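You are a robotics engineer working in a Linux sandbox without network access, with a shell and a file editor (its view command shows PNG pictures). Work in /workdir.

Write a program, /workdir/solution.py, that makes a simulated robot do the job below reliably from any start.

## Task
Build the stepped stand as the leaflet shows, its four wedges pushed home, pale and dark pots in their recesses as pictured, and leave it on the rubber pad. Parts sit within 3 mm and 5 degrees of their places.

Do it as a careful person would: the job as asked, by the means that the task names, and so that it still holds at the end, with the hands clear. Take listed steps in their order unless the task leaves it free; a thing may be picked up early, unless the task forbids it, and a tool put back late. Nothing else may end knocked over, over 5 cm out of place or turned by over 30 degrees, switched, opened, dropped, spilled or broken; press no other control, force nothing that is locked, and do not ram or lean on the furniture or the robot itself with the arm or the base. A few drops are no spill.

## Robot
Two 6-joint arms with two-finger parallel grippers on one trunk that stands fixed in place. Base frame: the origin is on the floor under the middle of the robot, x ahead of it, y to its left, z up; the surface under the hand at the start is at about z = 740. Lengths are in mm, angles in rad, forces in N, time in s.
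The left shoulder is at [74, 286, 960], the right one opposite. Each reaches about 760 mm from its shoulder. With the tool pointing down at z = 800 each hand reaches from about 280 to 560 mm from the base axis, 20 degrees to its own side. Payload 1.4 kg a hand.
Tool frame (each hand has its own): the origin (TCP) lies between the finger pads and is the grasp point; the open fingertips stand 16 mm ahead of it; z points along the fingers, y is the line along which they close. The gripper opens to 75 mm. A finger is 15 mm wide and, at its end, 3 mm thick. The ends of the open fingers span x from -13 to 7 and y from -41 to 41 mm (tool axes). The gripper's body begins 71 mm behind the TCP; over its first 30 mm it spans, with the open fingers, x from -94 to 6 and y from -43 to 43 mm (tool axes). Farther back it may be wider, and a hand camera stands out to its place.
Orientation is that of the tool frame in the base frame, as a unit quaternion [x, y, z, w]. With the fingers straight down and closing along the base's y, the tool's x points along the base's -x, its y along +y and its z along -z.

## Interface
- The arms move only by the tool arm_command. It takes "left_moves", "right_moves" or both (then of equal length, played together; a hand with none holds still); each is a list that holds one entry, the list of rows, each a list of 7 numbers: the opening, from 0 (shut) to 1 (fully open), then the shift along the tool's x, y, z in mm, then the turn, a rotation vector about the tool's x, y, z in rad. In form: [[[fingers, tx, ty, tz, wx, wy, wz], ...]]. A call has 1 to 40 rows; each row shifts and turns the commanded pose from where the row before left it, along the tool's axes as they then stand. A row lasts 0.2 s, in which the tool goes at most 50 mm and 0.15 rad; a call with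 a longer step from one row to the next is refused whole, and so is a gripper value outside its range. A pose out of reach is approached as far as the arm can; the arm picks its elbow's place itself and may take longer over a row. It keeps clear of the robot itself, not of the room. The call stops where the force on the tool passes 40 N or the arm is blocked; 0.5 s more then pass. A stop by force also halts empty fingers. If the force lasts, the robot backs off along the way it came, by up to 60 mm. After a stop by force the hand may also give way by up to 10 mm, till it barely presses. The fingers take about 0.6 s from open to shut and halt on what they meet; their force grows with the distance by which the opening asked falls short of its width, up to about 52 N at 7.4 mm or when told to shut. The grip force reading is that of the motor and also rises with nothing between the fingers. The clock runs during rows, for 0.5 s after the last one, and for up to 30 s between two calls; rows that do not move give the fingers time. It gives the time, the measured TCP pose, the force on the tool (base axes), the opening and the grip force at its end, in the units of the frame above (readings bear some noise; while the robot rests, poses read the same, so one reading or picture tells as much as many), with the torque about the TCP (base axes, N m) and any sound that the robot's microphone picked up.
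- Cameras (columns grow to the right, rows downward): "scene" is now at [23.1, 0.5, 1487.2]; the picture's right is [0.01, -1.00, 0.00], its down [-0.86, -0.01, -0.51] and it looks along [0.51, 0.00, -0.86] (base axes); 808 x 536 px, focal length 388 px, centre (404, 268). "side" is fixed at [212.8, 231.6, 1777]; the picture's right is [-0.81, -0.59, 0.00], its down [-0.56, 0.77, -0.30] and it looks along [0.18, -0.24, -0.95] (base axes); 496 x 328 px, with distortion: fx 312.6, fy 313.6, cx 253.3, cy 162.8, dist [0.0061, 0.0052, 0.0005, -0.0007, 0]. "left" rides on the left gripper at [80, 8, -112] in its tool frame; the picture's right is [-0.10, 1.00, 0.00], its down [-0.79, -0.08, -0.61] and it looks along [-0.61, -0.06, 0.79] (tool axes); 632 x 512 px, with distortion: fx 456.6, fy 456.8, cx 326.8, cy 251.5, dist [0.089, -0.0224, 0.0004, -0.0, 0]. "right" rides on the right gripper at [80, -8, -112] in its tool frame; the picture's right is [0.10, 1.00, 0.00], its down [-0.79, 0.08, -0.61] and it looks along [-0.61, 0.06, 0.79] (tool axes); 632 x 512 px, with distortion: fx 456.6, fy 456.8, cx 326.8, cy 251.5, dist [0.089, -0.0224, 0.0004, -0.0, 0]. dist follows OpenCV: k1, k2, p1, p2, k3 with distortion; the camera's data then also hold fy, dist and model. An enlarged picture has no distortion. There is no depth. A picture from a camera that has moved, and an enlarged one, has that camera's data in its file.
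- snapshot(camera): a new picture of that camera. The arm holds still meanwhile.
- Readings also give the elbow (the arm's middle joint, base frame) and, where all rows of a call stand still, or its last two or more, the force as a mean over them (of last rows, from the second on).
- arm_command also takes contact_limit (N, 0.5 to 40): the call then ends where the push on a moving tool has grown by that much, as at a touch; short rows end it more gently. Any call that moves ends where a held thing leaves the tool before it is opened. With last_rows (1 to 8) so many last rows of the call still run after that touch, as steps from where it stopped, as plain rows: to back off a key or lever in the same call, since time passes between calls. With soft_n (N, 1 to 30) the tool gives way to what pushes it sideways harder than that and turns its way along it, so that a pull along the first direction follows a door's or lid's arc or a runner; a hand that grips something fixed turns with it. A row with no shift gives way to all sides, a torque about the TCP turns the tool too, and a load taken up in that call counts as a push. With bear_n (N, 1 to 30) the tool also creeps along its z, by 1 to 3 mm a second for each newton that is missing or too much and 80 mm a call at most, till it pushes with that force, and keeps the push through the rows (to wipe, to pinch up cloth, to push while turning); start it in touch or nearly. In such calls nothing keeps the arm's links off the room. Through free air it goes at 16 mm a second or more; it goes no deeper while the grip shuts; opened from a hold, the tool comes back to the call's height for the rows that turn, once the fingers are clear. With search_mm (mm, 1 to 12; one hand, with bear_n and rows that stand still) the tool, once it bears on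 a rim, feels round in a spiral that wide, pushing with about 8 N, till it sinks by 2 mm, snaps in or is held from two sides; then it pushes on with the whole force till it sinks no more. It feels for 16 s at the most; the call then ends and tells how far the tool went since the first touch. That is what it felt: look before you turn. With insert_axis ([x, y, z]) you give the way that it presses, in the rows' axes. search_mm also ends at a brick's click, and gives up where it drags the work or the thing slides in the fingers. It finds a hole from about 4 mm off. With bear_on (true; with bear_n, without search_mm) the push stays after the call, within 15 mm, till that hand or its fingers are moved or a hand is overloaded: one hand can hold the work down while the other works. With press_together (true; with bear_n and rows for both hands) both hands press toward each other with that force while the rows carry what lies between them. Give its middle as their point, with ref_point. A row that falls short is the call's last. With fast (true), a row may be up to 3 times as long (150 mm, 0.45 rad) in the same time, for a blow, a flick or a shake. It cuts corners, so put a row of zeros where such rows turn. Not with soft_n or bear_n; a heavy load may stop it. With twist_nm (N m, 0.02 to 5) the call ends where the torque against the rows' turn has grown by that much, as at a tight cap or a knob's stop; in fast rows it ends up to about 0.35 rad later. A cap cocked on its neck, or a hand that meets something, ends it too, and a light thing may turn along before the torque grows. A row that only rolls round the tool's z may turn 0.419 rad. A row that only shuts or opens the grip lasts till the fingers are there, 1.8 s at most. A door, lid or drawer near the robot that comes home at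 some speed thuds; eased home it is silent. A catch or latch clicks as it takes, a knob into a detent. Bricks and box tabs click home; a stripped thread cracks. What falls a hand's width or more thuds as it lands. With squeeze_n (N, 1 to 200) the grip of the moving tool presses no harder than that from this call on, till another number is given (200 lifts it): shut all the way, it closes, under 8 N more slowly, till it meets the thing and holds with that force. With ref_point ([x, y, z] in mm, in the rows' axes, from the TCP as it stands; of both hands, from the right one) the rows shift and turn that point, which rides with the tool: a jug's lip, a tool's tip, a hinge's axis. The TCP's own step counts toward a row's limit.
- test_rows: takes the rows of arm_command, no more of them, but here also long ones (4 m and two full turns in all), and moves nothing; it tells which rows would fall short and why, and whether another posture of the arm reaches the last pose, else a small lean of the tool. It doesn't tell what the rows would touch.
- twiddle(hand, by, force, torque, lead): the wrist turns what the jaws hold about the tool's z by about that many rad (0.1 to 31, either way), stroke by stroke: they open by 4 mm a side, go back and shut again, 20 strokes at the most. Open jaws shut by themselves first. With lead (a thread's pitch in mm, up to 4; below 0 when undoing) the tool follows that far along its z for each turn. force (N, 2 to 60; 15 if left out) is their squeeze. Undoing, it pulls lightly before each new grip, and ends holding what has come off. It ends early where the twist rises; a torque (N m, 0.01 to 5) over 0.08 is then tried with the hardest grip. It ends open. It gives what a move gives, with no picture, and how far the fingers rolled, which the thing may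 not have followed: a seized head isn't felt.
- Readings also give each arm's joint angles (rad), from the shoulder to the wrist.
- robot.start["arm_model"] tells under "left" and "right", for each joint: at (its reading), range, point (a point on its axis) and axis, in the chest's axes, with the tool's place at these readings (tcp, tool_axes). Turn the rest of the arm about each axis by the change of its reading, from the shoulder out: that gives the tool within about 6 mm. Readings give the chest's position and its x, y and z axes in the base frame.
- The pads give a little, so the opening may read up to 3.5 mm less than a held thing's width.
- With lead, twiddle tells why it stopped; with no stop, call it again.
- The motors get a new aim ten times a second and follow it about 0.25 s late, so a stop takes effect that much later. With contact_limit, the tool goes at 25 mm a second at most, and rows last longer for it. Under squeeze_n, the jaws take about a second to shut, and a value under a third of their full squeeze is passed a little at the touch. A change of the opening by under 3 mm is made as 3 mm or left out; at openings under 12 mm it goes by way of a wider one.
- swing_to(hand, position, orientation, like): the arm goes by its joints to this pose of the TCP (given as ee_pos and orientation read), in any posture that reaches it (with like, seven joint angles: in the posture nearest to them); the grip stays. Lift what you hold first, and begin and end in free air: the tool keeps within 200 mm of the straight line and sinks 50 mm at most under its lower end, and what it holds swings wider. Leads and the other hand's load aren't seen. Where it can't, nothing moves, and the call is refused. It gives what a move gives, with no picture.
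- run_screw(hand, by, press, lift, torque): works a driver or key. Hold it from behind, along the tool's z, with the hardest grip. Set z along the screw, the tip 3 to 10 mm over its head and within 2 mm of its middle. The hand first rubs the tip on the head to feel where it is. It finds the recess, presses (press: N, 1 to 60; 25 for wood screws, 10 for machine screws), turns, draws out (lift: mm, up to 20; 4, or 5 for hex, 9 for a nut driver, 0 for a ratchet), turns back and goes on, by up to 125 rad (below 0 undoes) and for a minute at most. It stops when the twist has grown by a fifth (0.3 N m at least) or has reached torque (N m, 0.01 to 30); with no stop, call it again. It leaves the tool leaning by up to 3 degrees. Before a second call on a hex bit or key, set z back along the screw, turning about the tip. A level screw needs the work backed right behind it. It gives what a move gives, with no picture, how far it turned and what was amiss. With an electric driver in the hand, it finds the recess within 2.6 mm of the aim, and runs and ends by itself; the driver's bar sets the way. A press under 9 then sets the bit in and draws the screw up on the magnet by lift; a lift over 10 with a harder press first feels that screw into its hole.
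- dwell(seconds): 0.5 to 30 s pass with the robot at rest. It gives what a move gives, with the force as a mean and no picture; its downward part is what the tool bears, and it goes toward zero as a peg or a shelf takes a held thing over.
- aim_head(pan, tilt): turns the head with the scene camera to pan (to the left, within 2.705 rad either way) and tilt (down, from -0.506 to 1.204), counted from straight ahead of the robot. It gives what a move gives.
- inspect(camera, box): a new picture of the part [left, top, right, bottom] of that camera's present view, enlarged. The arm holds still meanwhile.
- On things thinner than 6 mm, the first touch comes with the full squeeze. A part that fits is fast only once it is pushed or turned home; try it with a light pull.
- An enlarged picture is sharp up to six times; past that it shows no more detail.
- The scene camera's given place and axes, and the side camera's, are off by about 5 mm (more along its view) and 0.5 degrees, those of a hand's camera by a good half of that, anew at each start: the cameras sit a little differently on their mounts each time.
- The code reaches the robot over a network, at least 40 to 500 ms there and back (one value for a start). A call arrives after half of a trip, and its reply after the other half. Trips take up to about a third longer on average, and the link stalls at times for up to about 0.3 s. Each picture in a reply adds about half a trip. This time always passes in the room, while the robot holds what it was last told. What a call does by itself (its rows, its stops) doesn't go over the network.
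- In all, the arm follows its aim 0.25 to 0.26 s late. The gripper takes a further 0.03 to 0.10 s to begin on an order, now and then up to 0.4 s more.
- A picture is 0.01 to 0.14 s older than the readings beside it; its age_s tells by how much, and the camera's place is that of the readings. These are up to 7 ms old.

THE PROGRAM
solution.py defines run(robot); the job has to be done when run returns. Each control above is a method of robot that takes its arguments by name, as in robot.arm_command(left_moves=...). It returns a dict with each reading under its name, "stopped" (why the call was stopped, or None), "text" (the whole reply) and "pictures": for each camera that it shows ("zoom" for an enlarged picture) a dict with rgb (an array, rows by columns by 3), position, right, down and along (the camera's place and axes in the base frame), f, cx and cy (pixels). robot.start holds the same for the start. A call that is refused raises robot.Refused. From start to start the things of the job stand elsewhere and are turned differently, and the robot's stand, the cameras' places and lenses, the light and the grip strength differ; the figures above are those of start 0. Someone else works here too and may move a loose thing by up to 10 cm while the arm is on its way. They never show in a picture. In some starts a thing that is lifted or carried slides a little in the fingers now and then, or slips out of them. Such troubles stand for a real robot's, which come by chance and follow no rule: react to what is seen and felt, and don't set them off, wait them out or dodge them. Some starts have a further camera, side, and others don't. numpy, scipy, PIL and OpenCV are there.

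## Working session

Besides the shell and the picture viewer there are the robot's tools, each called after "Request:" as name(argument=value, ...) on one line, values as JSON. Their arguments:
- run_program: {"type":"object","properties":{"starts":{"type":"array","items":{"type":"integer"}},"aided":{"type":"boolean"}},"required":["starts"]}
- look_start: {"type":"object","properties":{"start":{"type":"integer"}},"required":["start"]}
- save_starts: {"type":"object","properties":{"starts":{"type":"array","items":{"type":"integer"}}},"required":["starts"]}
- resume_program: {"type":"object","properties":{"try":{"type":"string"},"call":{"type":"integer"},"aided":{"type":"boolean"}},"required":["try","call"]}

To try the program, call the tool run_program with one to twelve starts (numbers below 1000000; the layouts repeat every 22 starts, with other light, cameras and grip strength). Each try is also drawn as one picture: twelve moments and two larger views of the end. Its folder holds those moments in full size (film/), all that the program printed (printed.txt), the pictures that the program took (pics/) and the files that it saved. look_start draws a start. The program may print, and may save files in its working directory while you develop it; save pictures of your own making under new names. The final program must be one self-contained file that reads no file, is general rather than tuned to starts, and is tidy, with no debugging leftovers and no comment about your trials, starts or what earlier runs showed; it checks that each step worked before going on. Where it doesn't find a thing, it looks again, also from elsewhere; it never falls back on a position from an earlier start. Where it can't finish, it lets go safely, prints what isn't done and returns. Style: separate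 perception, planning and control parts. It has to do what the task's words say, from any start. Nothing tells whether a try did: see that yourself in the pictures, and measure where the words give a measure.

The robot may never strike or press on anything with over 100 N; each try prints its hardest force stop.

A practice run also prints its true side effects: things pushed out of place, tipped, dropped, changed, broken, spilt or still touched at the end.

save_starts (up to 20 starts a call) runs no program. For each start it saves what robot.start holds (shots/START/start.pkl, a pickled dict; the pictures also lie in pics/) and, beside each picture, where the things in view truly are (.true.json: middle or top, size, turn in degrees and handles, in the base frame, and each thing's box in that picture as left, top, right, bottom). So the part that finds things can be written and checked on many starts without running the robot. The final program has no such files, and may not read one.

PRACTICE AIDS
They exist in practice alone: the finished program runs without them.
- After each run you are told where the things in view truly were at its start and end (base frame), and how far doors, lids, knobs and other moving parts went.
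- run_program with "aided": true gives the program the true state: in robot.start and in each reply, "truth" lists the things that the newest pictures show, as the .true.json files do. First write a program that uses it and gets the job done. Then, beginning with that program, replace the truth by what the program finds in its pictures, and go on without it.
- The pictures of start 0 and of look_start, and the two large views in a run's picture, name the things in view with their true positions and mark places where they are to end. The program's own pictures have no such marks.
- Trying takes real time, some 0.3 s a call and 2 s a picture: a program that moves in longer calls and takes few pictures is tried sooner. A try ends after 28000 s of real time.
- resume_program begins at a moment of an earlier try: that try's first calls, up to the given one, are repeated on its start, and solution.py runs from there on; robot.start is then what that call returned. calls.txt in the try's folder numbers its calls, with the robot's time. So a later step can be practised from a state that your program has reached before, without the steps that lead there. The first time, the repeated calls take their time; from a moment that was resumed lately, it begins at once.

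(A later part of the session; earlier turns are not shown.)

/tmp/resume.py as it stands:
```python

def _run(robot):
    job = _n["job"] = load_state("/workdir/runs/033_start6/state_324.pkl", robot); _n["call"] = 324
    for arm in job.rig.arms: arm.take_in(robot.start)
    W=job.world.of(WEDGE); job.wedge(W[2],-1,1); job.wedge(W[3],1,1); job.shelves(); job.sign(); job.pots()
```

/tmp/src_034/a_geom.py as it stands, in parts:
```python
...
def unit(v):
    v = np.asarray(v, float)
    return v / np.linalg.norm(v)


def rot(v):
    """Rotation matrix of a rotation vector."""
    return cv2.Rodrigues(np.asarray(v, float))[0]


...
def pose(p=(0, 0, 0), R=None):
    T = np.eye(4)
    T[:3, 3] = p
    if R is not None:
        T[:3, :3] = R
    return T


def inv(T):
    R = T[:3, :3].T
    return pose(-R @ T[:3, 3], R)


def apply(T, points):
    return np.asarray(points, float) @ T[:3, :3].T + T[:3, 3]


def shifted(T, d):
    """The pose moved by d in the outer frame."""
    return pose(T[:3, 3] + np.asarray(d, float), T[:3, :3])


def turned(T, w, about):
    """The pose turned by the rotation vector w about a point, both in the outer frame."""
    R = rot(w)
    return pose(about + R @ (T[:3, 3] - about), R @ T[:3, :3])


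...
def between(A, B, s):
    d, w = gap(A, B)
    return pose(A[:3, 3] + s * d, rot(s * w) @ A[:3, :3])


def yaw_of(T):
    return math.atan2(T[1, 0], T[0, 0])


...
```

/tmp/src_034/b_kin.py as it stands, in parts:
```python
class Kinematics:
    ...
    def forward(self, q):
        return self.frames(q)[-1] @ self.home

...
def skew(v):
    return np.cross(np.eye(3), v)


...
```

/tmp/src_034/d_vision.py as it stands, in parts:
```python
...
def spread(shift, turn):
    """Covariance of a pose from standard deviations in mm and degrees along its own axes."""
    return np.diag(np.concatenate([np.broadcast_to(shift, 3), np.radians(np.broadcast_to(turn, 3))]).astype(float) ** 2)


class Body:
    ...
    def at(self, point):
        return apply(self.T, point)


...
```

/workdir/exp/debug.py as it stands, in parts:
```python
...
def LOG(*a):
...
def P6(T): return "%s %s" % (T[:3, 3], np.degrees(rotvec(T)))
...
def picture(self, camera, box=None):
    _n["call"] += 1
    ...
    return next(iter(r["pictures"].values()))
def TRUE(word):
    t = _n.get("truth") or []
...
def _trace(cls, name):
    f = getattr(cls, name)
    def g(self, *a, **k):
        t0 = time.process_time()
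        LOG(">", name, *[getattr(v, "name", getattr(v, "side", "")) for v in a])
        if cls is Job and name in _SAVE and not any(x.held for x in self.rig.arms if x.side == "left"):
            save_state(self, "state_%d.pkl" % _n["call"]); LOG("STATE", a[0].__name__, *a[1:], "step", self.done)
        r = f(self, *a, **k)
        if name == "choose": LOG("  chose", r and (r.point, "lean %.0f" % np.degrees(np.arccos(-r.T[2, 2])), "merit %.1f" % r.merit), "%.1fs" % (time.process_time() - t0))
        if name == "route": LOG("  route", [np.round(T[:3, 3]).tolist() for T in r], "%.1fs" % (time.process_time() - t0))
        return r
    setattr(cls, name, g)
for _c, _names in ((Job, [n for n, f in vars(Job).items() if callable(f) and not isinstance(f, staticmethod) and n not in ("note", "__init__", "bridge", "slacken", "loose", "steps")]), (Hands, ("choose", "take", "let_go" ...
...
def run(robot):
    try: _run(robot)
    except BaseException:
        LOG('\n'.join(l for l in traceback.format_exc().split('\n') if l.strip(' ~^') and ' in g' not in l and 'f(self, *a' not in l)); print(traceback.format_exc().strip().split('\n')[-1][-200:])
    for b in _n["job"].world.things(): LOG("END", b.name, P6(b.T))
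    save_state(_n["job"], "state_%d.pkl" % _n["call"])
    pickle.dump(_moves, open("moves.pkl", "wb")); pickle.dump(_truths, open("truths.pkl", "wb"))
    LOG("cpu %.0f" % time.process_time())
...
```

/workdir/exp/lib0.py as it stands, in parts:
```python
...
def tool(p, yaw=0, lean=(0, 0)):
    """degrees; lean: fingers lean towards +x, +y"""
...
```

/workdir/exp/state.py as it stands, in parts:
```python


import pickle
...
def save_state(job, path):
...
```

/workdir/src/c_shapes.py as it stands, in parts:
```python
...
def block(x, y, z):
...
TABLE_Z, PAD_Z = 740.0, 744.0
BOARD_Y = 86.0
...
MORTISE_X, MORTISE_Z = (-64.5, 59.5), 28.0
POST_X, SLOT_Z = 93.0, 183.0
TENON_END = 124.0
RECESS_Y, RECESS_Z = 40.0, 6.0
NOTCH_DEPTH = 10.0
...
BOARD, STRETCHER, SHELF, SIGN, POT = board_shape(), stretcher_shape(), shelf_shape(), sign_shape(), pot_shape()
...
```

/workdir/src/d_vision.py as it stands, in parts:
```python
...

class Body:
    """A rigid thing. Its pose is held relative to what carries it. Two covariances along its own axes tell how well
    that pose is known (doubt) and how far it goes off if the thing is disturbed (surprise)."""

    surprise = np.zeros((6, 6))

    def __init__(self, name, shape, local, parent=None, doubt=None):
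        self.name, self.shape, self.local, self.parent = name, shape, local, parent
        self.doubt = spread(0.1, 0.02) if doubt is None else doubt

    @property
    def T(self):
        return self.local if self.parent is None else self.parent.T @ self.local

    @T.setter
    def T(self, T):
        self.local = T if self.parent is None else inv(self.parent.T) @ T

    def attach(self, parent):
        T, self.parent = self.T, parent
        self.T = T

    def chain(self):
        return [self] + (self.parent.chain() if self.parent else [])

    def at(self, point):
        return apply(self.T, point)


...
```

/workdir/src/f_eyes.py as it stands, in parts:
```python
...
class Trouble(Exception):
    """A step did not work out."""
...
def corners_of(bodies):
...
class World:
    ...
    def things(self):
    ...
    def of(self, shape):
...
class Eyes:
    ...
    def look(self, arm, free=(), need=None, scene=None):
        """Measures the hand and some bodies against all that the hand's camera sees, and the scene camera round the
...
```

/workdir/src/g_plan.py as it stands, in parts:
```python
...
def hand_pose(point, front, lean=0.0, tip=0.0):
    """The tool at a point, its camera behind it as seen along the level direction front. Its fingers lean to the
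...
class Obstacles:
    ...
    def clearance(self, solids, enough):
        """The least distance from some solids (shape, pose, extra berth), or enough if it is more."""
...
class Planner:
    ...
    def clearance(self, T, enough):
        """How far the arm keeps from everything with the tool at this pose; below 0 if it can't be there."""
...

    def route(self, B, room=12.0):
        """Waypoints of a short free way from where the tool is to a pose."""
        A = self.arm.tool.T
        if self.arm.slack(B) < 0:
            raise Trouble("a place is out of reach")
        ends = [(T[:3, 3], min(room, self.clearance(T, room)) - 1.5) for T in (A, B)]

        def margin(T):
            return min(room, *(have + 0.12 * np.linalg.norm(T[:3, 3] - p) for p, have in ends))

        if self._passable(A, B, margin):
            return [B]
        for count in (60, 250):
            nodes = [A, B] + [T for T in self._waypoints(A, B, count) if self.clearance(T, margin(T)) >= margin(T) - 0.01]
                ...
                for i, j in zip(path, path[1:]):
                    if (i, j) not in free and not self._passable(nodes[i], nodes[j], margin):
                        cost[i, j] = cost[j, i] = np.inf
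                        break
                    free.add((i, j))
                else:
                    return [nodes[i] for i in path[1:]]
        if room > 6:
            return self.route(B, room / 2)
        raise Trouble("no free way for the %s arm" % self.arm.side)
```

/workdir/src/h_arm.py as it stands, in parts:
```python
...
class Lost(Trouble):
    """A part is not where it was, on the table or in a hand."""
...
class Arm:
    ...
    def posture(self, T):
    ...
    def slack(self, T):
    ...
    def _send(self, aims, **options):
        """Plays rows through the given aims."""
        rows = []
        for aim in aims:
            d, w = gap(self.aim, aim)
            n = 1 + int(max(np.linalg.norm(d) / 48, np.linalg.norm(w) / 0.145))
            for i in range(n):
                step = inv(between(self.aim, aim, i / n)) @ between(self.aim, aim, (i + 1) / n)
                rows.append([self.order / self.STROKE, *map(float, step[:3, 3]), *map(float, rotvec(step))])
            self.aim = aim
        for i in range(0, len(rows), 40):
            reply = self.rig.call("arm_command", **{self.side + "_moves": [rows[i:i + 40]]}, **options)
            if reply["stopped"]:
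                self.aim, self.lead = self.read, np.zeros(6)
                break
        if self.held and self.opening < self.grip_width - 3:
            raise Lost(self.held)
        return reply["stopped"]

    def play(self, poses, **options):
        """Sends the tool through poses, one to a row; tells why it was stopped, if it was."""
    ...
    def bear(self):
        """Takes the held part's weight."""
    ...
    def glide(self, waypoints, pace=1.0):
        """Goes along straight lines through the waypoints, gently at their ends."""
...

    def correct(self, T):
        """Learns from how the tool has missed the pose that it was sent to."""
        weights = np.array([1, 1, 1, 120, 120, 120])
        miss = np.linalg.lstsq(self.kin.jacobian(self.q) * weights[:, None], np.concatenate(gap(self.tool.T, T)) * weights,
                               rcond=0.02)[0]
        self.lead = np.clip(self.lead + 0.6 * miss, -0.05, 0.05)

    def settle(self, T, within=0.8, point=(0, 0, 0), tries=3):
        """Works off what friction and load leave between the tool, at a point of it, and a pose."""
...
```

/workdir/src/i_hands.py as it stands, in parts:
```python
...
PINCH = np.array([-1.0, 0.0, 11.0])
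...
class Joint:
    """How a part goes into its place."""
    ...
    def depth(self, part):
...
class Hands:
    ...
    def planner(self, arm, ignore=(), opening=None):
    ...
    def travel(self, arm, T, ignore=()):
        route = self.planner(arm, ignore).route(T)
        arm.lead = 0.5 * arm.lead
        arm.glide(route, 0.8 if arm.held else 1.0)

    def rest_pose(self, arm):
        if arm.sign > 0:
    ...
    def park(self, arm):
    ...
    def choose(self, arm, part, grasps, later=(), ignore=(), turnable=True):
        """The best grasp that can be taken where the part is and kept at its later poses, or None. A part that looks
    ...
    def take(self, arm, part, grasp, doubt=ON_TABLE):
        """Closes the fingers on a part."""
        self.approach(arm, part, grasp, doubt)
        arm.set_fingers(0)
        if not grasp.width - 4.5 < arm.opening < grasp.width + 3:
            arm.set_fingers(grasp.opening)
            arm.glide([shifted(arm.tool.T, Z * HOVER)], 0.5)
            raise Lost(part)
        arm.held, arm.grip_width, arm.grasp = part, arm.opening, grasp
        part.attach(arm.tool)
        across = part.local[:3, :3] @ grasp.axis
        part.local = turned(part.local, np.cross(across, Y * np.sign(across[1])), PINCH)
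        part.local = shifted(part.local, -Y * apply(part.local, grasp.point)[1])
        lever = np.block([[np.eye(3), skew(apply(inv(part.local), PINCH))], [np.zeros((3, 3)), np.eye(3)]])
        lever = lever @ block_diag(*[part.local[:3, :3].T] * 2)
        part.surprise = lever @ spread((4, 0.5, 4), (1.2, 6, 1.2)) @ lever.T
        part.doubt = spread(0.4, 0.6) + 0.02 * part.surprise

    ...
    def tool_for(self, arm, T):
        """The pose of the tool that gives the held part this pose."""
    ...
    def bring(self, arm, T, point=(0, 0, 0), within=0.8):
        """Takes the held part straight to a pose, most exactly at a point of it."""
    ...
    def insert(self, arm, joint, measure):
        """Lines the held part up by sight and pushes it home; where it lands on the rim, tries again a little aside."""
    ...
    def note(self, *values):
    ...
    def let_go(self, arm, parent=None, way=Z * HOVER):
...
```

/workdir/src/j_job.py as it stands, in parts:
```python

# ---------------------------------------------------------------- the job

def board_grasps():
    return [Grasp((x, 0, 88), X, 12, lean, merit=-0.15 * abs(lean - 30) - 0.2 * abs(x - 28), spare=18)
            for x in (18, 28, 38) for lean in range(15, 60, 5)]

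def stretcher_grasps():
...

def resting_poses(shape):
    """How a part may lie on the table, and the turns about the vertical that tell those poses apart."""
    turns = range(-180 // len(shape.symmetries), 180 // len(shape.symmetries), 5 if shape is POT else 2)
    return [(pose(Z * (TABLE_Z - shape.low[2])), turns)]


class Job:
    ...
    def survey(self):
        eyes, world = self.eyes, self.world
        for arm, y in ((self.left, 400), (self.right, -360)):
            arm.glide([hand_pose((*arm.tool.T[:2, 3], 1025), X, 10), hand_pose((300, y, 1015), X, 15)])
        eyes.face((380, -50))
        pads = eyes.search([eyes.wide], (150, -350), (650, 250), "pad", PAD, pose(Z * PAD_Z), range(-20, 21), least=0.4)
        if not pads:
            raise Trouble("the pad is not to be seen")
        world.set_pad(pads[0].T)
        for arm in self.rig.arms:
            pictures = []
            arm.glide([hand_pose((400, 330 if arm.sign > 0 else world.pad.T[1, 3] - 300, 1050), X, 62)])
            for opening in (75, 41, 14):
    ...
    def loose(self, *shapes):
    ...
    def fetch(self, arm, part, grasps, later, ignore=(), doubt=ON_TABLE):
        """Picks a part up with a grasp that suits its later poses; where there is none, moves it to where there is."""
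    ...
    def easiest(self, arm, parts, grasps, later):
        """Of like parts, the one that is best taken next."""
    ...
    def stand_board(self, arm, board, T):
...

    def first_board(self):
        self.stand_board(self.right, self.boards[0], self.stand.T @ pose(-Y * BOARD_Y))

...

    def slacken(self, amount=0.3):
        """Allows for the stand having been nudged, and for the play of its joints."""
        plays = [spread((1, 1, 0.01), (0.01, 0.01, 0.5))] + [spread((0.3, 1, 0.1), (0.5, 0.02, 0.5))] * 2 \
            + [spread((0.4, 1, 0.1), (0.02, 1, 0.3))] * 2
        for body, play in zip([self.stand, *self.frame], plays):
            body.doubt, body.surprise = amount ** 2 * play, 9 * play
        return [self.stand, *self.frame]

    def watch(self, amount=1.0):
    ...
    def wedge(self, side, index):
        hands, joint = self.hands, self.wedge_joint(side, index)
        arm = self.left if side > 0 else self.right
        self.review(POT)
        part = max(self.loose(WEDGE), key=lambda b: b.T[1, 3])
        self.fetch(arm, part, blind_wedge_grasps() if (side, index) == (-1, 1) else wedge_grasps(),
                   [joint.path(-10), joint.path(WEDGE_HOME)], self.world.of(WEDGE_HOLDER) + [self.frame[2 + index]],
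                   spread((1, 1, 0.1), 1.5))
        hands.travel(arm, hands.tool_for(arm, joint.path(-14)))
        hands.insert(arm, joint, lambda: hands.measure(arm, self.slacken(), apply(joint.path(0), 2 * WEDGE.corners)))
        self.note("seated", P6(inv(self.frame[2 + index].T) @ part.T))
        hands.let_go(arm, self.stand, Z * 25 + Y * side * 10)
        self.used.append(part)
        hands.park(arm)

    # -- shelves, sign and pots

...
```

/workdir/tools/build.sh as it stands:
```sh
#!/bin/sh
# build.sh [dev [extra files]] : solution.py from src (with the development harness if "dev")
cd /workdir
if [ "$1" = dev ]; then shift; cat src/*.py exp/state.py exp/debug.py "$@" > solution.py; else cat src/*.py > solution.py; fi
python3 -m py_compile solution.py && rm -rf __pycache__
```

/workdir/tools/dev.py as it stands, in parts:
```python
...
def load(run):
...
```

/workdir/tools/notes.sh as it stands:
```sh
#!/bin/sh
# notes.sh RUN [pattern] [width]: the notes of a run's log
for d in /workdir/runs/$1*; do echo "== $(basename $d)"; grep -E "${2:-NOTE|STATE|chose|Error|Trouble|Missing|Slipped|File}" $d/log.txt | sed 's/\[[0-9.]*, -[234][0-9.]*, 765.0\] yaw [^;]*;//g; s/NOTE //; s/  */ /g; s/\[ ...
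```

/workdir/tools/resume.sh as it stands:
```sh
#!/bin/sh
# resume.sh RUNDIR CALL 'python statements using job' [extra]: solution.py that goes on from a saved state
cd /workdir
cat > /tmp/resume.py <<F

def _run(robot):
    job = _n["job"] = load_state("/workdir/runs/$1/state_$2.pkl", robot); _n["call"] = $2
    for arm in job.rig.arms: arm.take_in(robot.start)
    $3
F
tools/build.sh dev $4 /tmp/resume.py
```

View /tmp/m.png

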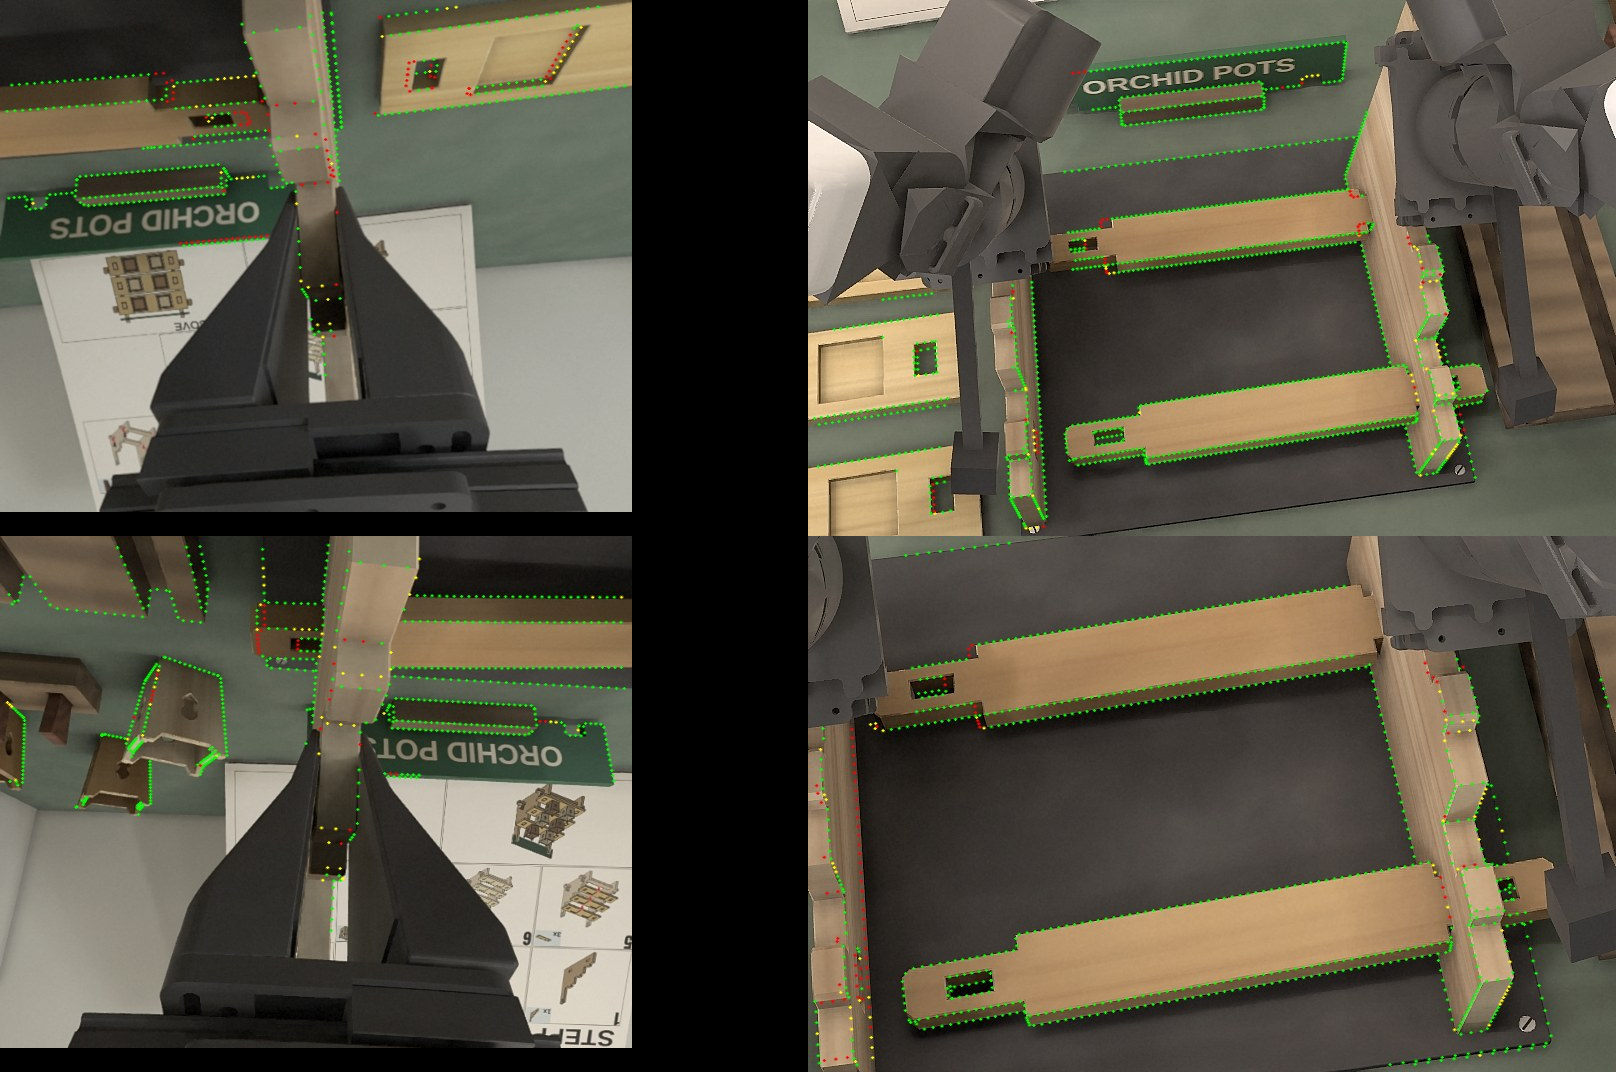

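```bash
cd /workdir && cp -r src /tmp/src_035 && mkdir -p old && cp -r src old/src_035 && python3 - <<'E'
import re
def sub(f, a, b):
    s=open(f).read(); assert s.count(a)==1, (f, a[:50], s.count(a)); open(f,'w').write(s.replace(a,b))
# vision helper
sub('src/d_vision.py', '''class Body:''', '''def hinged(doubt, point):
    """The same covariance with its turns taken about a point of the body."""
    lever = np.block([[np.eye(3), skew(point)], [np.zeros((3, 3)), np.eye(3)]])
    return lever @ doubt @ lever.T


class Body:''')
sub('src/i_hands.py', '''        lever = np.block([[np.eye(3), skew(apply(inv(part.local), PINCH))], [np.zeros((3, 3)), np.eye(3)]])
        lever = lever @ block_diag(*[part.local[:3, :3].T] * 2)
        part.surprise = lever @ spread((4, 0.5, 4), (1.2, 6, 1.2)) @ lever.T
''', '''        back = block_diag(*[part.local[:3, :3].T] * 2)
        part.surprise = hinged(back @ spread((4, 0.5, 4), (1.2, 6, 1.2)) @ back.T, apply(inv(part.local), PINCH))
''')
# control
sub('src/h_arm.py', '''            if reply["stopped"]:
                self.aim, self.lead = self.read, np.zeros(6)
                break
        if self.held and self.opening < self.grip_width - 3:
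            raise Lost(self.held)
        return reply["stopped"]
''', '''            stopped = reply["stopped"] or "out of reach" in reply["text"] and "out of reach"
            if stopped:
                self.aim, self.lead = self.read, np.zeros(6)
                break
        for arm in self.rig.arms:
            if arm.held and (arm.opening < arm.grip_width - 3 or arm is self and "left the tool" in reply["text"]):
                raise Lost(arm.held)
        return stopped
''')
sub('src/h_arm.py', '''    def correct(self, T):''', '''    def swing(self, T):
        """Goes to a pose with all joints turning evenly, so that none comes to its end on the way."""
        turn = self.posture(T) - self.q
        shares = 0.5 - 0.5 * np.cos(np.linspace(0, math.pi, 5 + int(np.abs(turn).max() / 0.06)))
        self.play([self.kin.forward(self.q + s * turn) for s in shares[1:]] + [T] * 2)

    def correct(self, T):''')
sub('src/i_hands.py', '''        route = self.planner(arm, ignore).route(T)
        arm.lead = 0.5 * arm.lead
        arm.glide(route, 0.8 if arm.held else 1.0)
''', '''        route = self.planner(arm, ignore).route(T)
        arm.lead = 0.5 * arm.lead
        arm.glide(route, 0.8 if arm.held else 1.0)
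        arm.settle(T, 4.0)
''')
sub('src/g_plan.py', '''    def route(self, B, room=12.0):
        """Waypoints of a short free way from where the tool is to a pose."""
        A = self.arm.tool.T
        if self.arm.slack(B) < 0:
            raise Trouble("a place is out of reach")
        ends''', '''    def clear_above(self, T, room):
        """The nearest pose straight above that has the room, or as much of it as is to be had."""
        here = self.clearance(T, room)
        best, top = T, here
        for up in range(10, 130, 10):
            have = self.clearance(shifted(T, Z * up), room) if top < room - 0.04 * up else -99.0
            if have < min(here, 4) - 1.5:
                break
            if have - 0.04 * up > top + 1:
                best, top = shifted(T, Z * up), have - 0.04 * up
        return best

    def route(self, B, room=12.0):
        """Waypoints of a short free way from where the tool is to a pose."""
        A = self.arm.tool.T
        if self.arm.slack(B) < 0:
            raise Trouble("a place is out of reach")
        start, end = self.clear_above(A, room), self.clear_above(B, room)
        return [start] * (start is not A) + self._search(start, end, room) + [B] * (end is not B)

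    def _search(self, A, B, room):
        ends''')
sub('src/g_plan.py', "            return self.route(B, room / 2)", "            return self._search(A, B, room / 2)")
sub('src/j_job.py', '''            arm.glide([hand_pose((*arm.tool.T[:2, 3], 1025), X, 10), hand_pose((300, y, 1015), X, 15)])
''', '''            above = [shifted(arm.tool.T, Z * up) for up in (50, 25, 0)]
            arm.glide([next((T for T in above if arm.slack(T) > 0.06), above[-1])])
            arm.swing(hand_pose((300, y, 1015), X, 15))
''')
s=open('src/j_job.py').read()
a=s.index('    def first_board(self):'); b=s.index('    def slacken(self')
s=s[:a]+'''    def hold(self, arm, board, later=()):
        """Gets hold of a board where it stands."""
        if arm.held is not board:
            grasp = self.hands.choose(arm, board, board_grasps(), later)
            self.hands.take(arm, board, grasp, spread((1, 1, 0.2), (1.5, 0.1, 0.5)))

    def first_board(self):
        self.stand_board(self.right, self.boards[0], self.stand.T @ pose(-Y * BOARD_Y))

    def stretcher(self, x):
        hands, arm, board = self.hands, self.left, self.boards[0]
        tip = -Y * TENON_END

        def place(depth, up=1.0, droop=3.0):
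            return board.T @ in_mortise(x, depth, up, droop)

        def measure():
            board.doubt, board.surprise = spread(0.3, 0.15), spread(1.5, 0.7)
            hands.measure(arm, [board], corners_of([board, part]))

        self.hold(self.right, board)
        later = [place(-20, 0), place(TENON, 0)]
        part = self.easiest(arm, self.loose(STRETCHER), stretcher_grasps(), later)
        self.fetch(arm, part, stretcher_grasps(), later)
        hands.travel(arm, hands.tool_for(arm, place(-20, 4)))
        joint = Joint(place, 16, Z, (1.1, 2.4), tip, -board.T[:3, 1])
        hands.insert(arm, joint, measure)
        for beyond in (3, 7, 12):
            arm.glide([hands.tool_for(arm, place(TENON + beyond, 0.3))], 0.15)
            measure()
            self.note("home", joint.depth(part), arm.force)
            if joint.depth(part) > TENON - 1.5:
                break
        arm.glide([hands.tool_for(arm, place(TENON + 2, 0, DROOP))], 0.15)
        measure()
        self.note("lowered", apply(inv(board.T), part.at(tip)), arm.force)
        hands.let_go(arm)
        self.used.append(part)

    def second_board(self):
        self.hands.let_go(self.right)
        self.hands.park(self.left)
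        self.stand_board(self.right, self.boards[1], self.stand.T @ pose(Y * (TENON_END + 15)))
        self.hands.let_go(self.right)
        self.frame = [*self.boards, *sorted(self.world.of(STRETCHER), key=lambda b: b.T[0, 3])]

    def measure_tenons(self, arm, loose=0.15):
        """Finds the stretchers that hang in the first board; loose is how far they may have been raised, in degrees."""
        first, second, *stretchers = self.frame
        first.doubt, first.surprise = hinged(spread((0.3, 0.3, 0.1), (0.3, 0.05, 0.2)), -6 * Y), spread(1.5, 1)
        for part in stretchers:
            part.doubt = hinged(spread((0.2, 0.4, 0.05), (loose, 0.05, 0.2)), -Y * BOARD_Y)
            part.surprise = hinged(spread((0.6, 2, 0.1), (2 * loose, 0.1, 1.2)), -Y * BOARD_Y)
        free = [first, *stretchers] + [second] * (arm.held is second)
        if not self.eyes.look(arm, free, stretchers, corners_of(stretchers + [second])):
            raise Trouble("the stretchers can't be made out")

    def tenon_ends(self):
        return np.array([part.at((0, TENON_END, -6)) for part in self.frame[2:]])

    def raise_tenons(self):
        """Tilts the first board back until the stretchers' free ends are higher than the second board's mortises."""
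        hands, arm, (first, _, *stretchers) = self.hands, self.right, self.frame
        for part, x in zip(stretchers, MORTISE_X):
            part.parent, part.local = first, in_mortise(x, TENON, 0, DROOP)
        upright, tilt = standing(first.T), 5.0
        for _ in range(6):
            T = turned(upright, upright[:3, 0] * math.radians(tilt), apply(upright, -6 * Y))
            arm.glide([hands.tool_for(arm, shifted(T, -4 * Z))], 0.15)
            self.measure_tenons(arm)
            short = PAD_Z + 31 - self.tenon_ends()[:, 2].mean()
            self.note("tilt", tilt, P6(first.T), short, *[P6(p.local) for p in stretchers], TRUE("stretcher"))
            if short < 1.5:
                return
            tilt += min(4.5, short / 3.3)
        raise Trouble("the stretchers' ends don't rise")

    def thread_on(self):
        """The second board leans back, reaches under the tenons' ends with its mortises' lower edges, scoops them up
        and straightens over them."""
        hands, arm, second = self.hands, self.left, self.boards[1]
        edges = np.array([(x, -6, MORTISE_Z - 7) for x in MORTISE_X])
        edge = edges.mean(0)

        def level():
            ends = self.tenon_ends()
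            along = unit((ends[1] - ends[0]) * (1, 1, 0))
            return pose(ends.mean(0), np.array([along, np.cross(Z, along), Z]).T)

        def place(depth, up, lean, frame=None):
            return (level() if frame is None else frame) @ pose((0, -depth, up), rot(X * -math.radians(lean))) @ pose(-edge)

        def depths():
            return -apply(inv(level()), second.at(edges))[:, 1]

        self.hold(self.right, self.boards[0])
        self.hold(arm, second, [self.stand.T @ pose(Y * BOARD_Y), second.T @ pose(Z * 6, rot(X * -math.radians(SCOOP)))])
        self.raise_tenons()
        arm.bear()
        arm.glide([shifted(arm.tool.T, Z * 8)], 0.3)
        for reach in (1.9, 1.9, 1.2, 2.6, 1.9, 1.2, 2.6):
            hands.bring(arm, place(-5, -3.5, SCOOP), edge, 2.0)
            self.measure_tenons(arm)
            for _ in range(5):
                hands.bring(arm, place(reach, -3.5, SCOOP), edge, 0.7)
                self.measure_tenons(arm)
                miss = apply(inv(place(reach, -3.5, SCOOP)), second.at(edge)) - edge
                self.note("reach", depths(), miss)
                if np.abs(depths() - reach).max() < 0.8 and np.abs(miss).max() < 1.6:
                    break
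            frame = level()
            arm.glide([hands.tool_for(arm, place(*stage, frame)) for stage in
                       ((reach, 3.5, SCOOP), (5, 3.5, SCOOP / 2), (10, 2.5, 0), (16, 1.5, -1))], 0.1)
            self.measure_tenons(arm, 0.5)
            self.note("scooped", depths(), arm.force, TRUE("stretcher"), TRUE("board"))
            if depths().min() > 8:
                return
            arm.glide([hands.tool_for(arm, place(-6, 1.5, 0, frame))], 0.15)
            for part, x in zip(self.frame[2:], MORTISE_X):
                part.local = in_mortise(x, TENON, 0, DROOP)
        raise Trouble("the second board does not go onto the tenons")

    def close_frame(self):
        hands, left, right = self.hands, self.left, self.right
        first, second, *stretchers = self.frame
        left.glide([shifted(left.tool.T, -10 * first.T[:3, 1])], 0.15)
        upright = standing(first.T)
        right.glide([hands.tool_for(right, shifted(upright, -4 * Z))], 0.15)
        for part, x in zip(stretchers, MORTISE_X):
            part.local = in_mortise(x, TENON, 0, -0.5)
        for beyond in (3, 7, 10, 14, 18):
            left.glide([hands.tool_for(left, upright @ pose((0, 2 * BOARD_Y - beyond, 1.5)))], 0.15)
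            self.measure_tenons(left, 0.5)
            spans = apply(inv(first.T) @ second.T, [(x, 0, MORTISE_Z) for x in MORTISE_X])[:, 1]
            self.note("spans", beyond, spans, P6(inv(first.T) @ second.T), left.force)
            if beyond > 3 and spans.max() < 2 * BOARD_Y + 1:
                break
        if spans.max() > 2 * BOARD_Y + 3:
            raise Trouble("the frame does not close")
        middle = between(first.T, second.T, 0.5)
        hands.let_go(left)
        hands.let_go(right)
        hands.park(left)
        hands.park(right)
        self.stand.T = standing(middle)
        places = [-Y * BOARD_Y, Y * BOARD_Y] + [(x, 0, MORTISE_Z - 1) for x in MORTISE_X]
        for part, place in zip(self.frame, places):
            part.parent, part.local = self.stand, pose(place)
        self.watch(2.0)
        self.watch(0.5)

'''+s[b:]
s=s.replace('''def resting_poses(shape):''','''def in_mortise(x, depth, up, droop):
    """A stretcher's pose in the first board's frame: so deep in a mortise, so far over its floor, its far end drooping."""
    return pose((x, 6, MORTISE_Z - 7 + up), rot(X * -math.radians(droop))) @ pose((0, TENON_END - depth, 6))


def standing(T):
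    """The nearest pose that is upright on the pad."""
    return pose((*T[:2, 3], PAD_Z), rot(Z * yaw_of(T)))


def resting_poses(shape):''')
s=s.replace("[(self.second_board,), (self.find_wedges,)] \\","\\\n            + [(self.second_board,), (self.thread_on,), (self.close_frame,), (self.find_wedges,)] \\").replace("MORTISE_X[::-1]] + \\","MORTISE_X[::-1]] \\")
s=s.replace("# ---------------------------------------------------------------- the job\n","# ---------------------------------------------------------------- the job\n\nSCOOP = 12.0\n\n")
open('src/j_job.py','w').write(s)
sub('src/c_shapes.py', "TENON_END = 124.0\n", "TENON_END, TENON, DROOP = 124.0, 44.0, 5.7\n")
sub('exp/debug.py', '''if cls is Job and name in _SAVE and not any(x.held for x in self.rig.arms if x.side == "left"):
            save_state(self, "state_%d.pkl" % _n["call"]); LOG("STATE", a[0].__name__, *a[1:], "step", self.done)''', '''if cls is Job and name in _SAVE:
            save_state(self, "state_%d.pkl" % _n["call"]); LOG("STATE", a[0].__name__, *a[1:], "step", self.done)''')
sub('exp/debug.py', '''    setattr(cls, name, g)''', '''    g.__name__ = name; setattr(cls, name, g)''')
E
grep -n "def steps" -A8 src/j_job.py; grep -h "left the tool" runs/035_start0/log.txt | cut -c1-400; tools/resume.sh 035_start5 151 'job.run(5)'; sed -i 's/^TRUE=lambda w:.*/TRUE=lambda w:""/' tools/dry.py; cat tools/fake.py | head -30
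```

```text
557:    def steps(self):
558-        return [(self.survey,), (self.warm_up,), (self.first_board,)] \
559-            + [(self.stretcher, x) for x in MORTISE_X[::-1]] \
560-            + [(self.second_board,), (self.thread_on,), (self.close_frame,), (self.find_wedges,)] \
561-            + [(self.wedge, side, index) for index in (0, 1) for side in (-1, 1)] \
562-            + [(self.shelf, level) for level in range(3)] + [(self.sign,), (self.sort_pots,)] \
563-            + [(self.pot, level, side) for level in range(3) for side in (1, -1)]
564-
565-    def run(self, first=0):
[118 201s]   l 21 at [446.3 155.  852.3] miss [-106.6  -98.7  -72.6] F [-0.5 -0.1  0.2] o 0.00 stopped in row 9 (left hand): the held thing left the tool; the commanded pose is now the measured one
from scene import *
LAY=pickle.load(open('/workdir/tools/layouts.pkl','rb'))
class FakeRobot:
    def __init__(s,st): s.start=pickle.load(open('/workdir/shots/%d/start.pkl'%st,'rb'))
def put(arm,T):
    arm.q=arm.posture(T); arm.read=arm.kin.forward(arm.q); arm.calibration.follow(arm.q,arm.read); arm.refresh()
def fake(st):
    job=Job(FakeRobot(st)); w=job.world; L=LAY[st]; p=L['p']; S=truth_scene(st)
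    w.set_pad(pose((*p,744)))
    w.parts+=[Body('board',BOARD,b.T) for b in S['board']]+[Body('shelf',SHELF,T) for _,T in L['sh']]+[Body('stretcher',STRETCHER,T) for _,T in L['sr']]+[Body('pot',POT,T) for _,T in L['po']]
    w.parts+=[Body('wedge',WEDGE,b.T) for b in S['wedge']]+[Body('sign',SIGN,pose((p[0]+175,p[1],745)))]
    w.fixtures+=[Body('rack',RACK,pose((p[0]-16,p[1]-205,740))),Body('wh',WEDGE_HOLDER,pose((p[0]+155,p[1]-310,740))),Body('sh',SIGN_HOLDER,pose((p[0]+175,p[1],740))),Body('leaflet',LEAFLET,pose((p[0]+255,p[1]+30,740)))]
    for a in job.rig.arms: put(a,job.hands.rest_pose(a))
    return job
def frame(job,off):
    w=job.world; S=w.pad.T@pose((*off,0))
    for b,s in zip(w.of(BOARD),(-1,1)): b.T=S@pose(Y*s*BOARD_Y)
    for b,x in zip(w.of(STRETCHER),MORTISE_X): b.T=S@pose((x,0,27))
    return S
```

```bash
cd /workdir && tools/resume.sh 035_start5 151 'for s in job.steps()[5:8]: job.attempt(*s)'
```

```text
(no output)
```

Request:
resume_program(try="035_start5", call=151, aided=true)

```text
start 5: the program ran to its end; ended at 368 s after 82 calls; force stops 0; side effects: none; picture: runs/036_start5/film.png
truly, at the start (base frame, mm): rubber pad top [365.0, -50.0, 744.0], turned -90.0 degrees; stepped side board middle [349.0, -229.0, 847.0], turned 0.0 degrees; stepped side board middle [349.0, -281.0, 847.0], turned 0.0 degrees; tenoned stretcher middle [523.0, 224.0, 746.0], turned -87.0 degrees; tenoned stretcher middle [589.0, 195.0, 746.0], turned -89.0 degrees; wedge middle [520.0, -309.0, 765.0], turned 0.0 degrees; wedge middle [520.0, -343.0, 765.0], turned 0.0 degrees; wedge middle [520.0, -377.0, 765.0], turned 0.0 degrees; wedge middle [520.0, -411.0, 765.0], turned 0.0 degrees; step shelf middle [272.0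, 215.0, 745.0], turned -89.0 degrees; pale little pot middle [517.0, -240.0, 768.0], turned -29.0 degrees; dark little pot middle [264.0, -463.0, 768.0], turned 173.0 degrees; step shelf middle [360.0, 223.0, 745.0], turned -89.0 degrees; dark little pot middle [639.0, -312.0, 768.0], turned -27.0 degrees; pale little pot middle [387.0, -395.0, 768.0], turned -32.0 degrees; step shelf middle [441.0, 212.0, 745.0], turned -90.0 degrees
truly, at the end (base frame, mm): rubber pad top [365.0, -50.0, 744.0], turned -90.0 degrees; stepped side board middle [354.0, -155.0, 846.0], turned 1.0 degrees; stepped side board middle [349.0, 17.0, 846.0], turned 1.0 degrees; tenoned stretcher middle [411.0, -68.0, 772.0], turned -88.0 degrees; tenoned stretcher middle [288.0, -71.0, 772.0], turned -88.0 degrees; wedge middle [520.0, -309.0, 765.0], turned 0.0 degrees; wedge middle [520.0, -343.0, 765.0], turned 0.0 degrees; wedge middle [520.0, -377.0, 765.0], turned 0.0 degrees; wedge middle [520.0, -411.0, 765.0], turned 0.0 degrees; step shelf middle [272.0, 215.0, 745.0], turned -89.0 degrees; pale little pot middle [517.0, -240.0, 768.0], turned -29.0 degrees; dark little pot middle [264.0, -463.0, 768.0], turned 173.0 degrees; step shelf middle [360.0, 223.0, 745.0], turned -89.0 degrees; dark little pot middle [639.0, -312.0, 768.0], turned -27.0 degrees; pale little pot middle [387.0, -395.0, 768.0], turned -32.0 degrees; step shelf middle [441.0, 215.0, 745.0], turned -90.0 degrees
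```

```bash
cd /workdir; tools/notes.sh 036 "NOTE|STATE|Error|Trouble|File" 330
```

```text
== 036_start5
[151 0s] STATE second_board step 5
[178 280s] STATE thread_on step 5
[199 311s] tilt 5.00 [352.6 -152.6 745. ] [4.6 -0.3 1.3] 12.19 [-64.7 86.3 19. ] [-5.7 0. 0.3] [60.2 88.1 19.1] [-5.5 -0. -0.4] [412.0, -67.0, 772.0] yaw -89.0 tilt 1 z [764.0, 780.0]; [287.0, -71.0, 772.0] yaw -89.0 tilt 1 z [764.0, 780.0];
[202 315s] tilt 8.69 [352.8 -153.2 745.3] [7.7 -0.1 1.5] 0.67 [-64.6 86.4 19. ] [-5.7 0. 0.2] [60.4 88.3 19.1] [-5.5 -0. -0.5] [412.0, -69.0, 777.0] yaw -89.0 tilt 2 z [766.0, 788.0]; [287.0, -73.0, 777.0] yaw -88.0 tilt 2 z [766.0, 788.0];
[212 327s] reach [1.9 2.4] [-0.3 -0.2 -0.4]
[215 336s] scooped [13.1 13.2] [0. 0.2 -2.4] [412.0, -70.0, 777.0] yaw -89.0 tilt 3 z [766.0, 789.0]; [288.0, -74.0, 777.0] yaw -89.0 tilt 3 z [765.0, 789.0]; [354.0, -169.0, 846.0] yaw 2.0 tilt 98 z [744.0, 949.0]; [350.0, 44.0, 856.0] yaw 2.0 tilt 91 z [754.0, 959.0];
[215 336s] STATE close_frame step 5
[220 346s] spans 3 [175.5 175.9] [-1.7 176.4 1.3] [1.3 0.5 0.2] [-0.3 0.2 -1.5]
[223 349s] spans 7 [172. 172.5] [-2. 173. 1.1] [1.4 0.6 0.2] [1.4 0.8 -0.7]
[232 367s] stand [350.4 -67.6 744. ] [-0. -0. 1.9] (np.int64(1099), 0.895056482611888)
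[232 367s] board [-0.2 -86.1 0. ] [-0.1 -0. -0.2] (np.int64(358), 0.8244098864889133)
[232 367s] board [-0.3 86.4 0. ] [-0.1 0. -0.4] (np.int64(253), 0.8434767482616422)
[232 367s] stretcher [-64.1 -0.2 27.1] [-0. -0.8 0.1] (np.int64(252), 0.9676653201174719)
[232 367s] stretcher [60.1 -0.3 27.1] [-0. -1.3 0. ] (np.int64(236), 0.9614414500689826)
[233 367s] stand [350.4 -67.6 744. ] [-0. -0. 1.9] (np.int64(1097), 0.8961865817153405)
[233 367s] board [-0.2 -86.1 0. ] [-0.1 -0. -0.3] (np.int64(358), 0.8099752153525874)
[233 367s] board [-0.4 86.4 0. ] [-0.1 0. -0.4] (np.int64(253), 0.8700189579749591)
[233 367s] stretcher [-64.1 -0.2 27.1] [-0. -0.9 0.1] (np.int64(250), 0.9659164428994262)
[233 367s] stretcher [60.2 -0.3 27.1] [-0. -1.4 0. ] (np.int64(236), 0.9607178689288285)
```

```bash
cd /workdir && python3 - <<'E'
def sub(f, a, b):
    s=open(f).read(); assert s.count(a)==1, (f, a[:50], s.count(a)); open(f,'w').write(s.replace(a,b))
sub('exp/debug.py', '''    for b in _n["job"].world.things()''', '''    save_state(_n["job"], "state_%d.pkl" % _n["call"]); _n["job"].rig.picture("scene")
    for b in _n["job"].world.things()''')
sub('exp/debug.py', '''    save_state(_n["job"], "state_%d.pkl" % _n["call"])
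    pickle''', '''    pickle''')
sub('exp/debug.py', '''print(traceback.format_exc().strip().split('\\n')[-1][-200:])''', '''print(_n["call"], "step", _n["job"].done, traceback.format_exc().strip().split('\\n')[-1][-120:])''')
sub('src/j_job.py', '''        hands.let_go(arm, self.stand, Z * 25 + Y * side * 10)
''', '''        hands.let_go(arm, self.stand, Z * 25 + Y * side * 10)
        part.doubt = spread((0.3, 0.3, 1.5), 1)
        seen = self.eyes.look(arm, [part, *self.slacken()], [part])
        self.note("wedge depth", seen, joint.depth(part), P6(inv(self.frame[2 + index].T) @ part.T), TRUE("wedge"))
''')
E
cat > tools/score.py <<'E'
"""score.py RUNPREFIX: where the parts truly ended, in the frame of the two boards"""
import pickle,sys,glob,numpy as np
np.set_printoptions(precision=1,suppress=True,linewidth=200)
for d in sorted(glob.glob('/workdir/runs/%s*'%sys.argv[1])):
    try: tr=pickle.load(open(d+'/truths.pkl','rb'))[-1][3]
    except Exception: continue
    tr=tr.get('things',tr) if isinstance(tr,dict) else tr or []
    of=lambda w:[x for x in tr if w in x['name']]
    B=sorted((np.array(x['centre']) for x in of('board')),key=lambda c:c[1])
    if len(B)<2: continue
    y=(B[1]-B[0])*(1,1,0); span=np.linalg.norm(y); y/=span; R=np.array([np.cross(y,(0,0,1)),y,(0,0,1)]); o=(B[0]+B[1])/2*(1,1,0)+(0,0,744)
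    goals={'stretcher':[(x,0,27.6) for x in (-64.5,59.5)],'wedge':[(x,s*100,35.5) for x in (-64.5,59.5) for s in (1,-1)],'shelf':[(x,0,z+5) for x,z in zip((-74.5,-12.5,49.5),(58,90,122))],'sign':[(93,0,183-10+22.6)],'pot':[(x,s*40,z+33.5) for x,z in zip((-74.5,-12.5,49.5),(58,90,122)) for s in (1,-1)]}
    out=[]
    for w,G in goals.items():
        e=[]
        for x in of(w):
            if 'holder' in x['name']: continue
            p=R@(np.array(x['centre'])-o); g=min(G,key=lambda g:np.linalg.norm(p-g))
            e.append('far' if np.linalg.norm(p-g)>20 else '%.0f,%.0f,%.1f'%tuple(p-g) if w=='wedge' or np.linalg.norm(p-g)>2 else '.')
        out.append(w[:3]+' '+' '.join(e))
    print(d.split('/')[-1],'span %.0f'%span,' | '.join(out))
E
python3 tools/score.py 034; tools/build.sh dev
```

```text
(no output)
```

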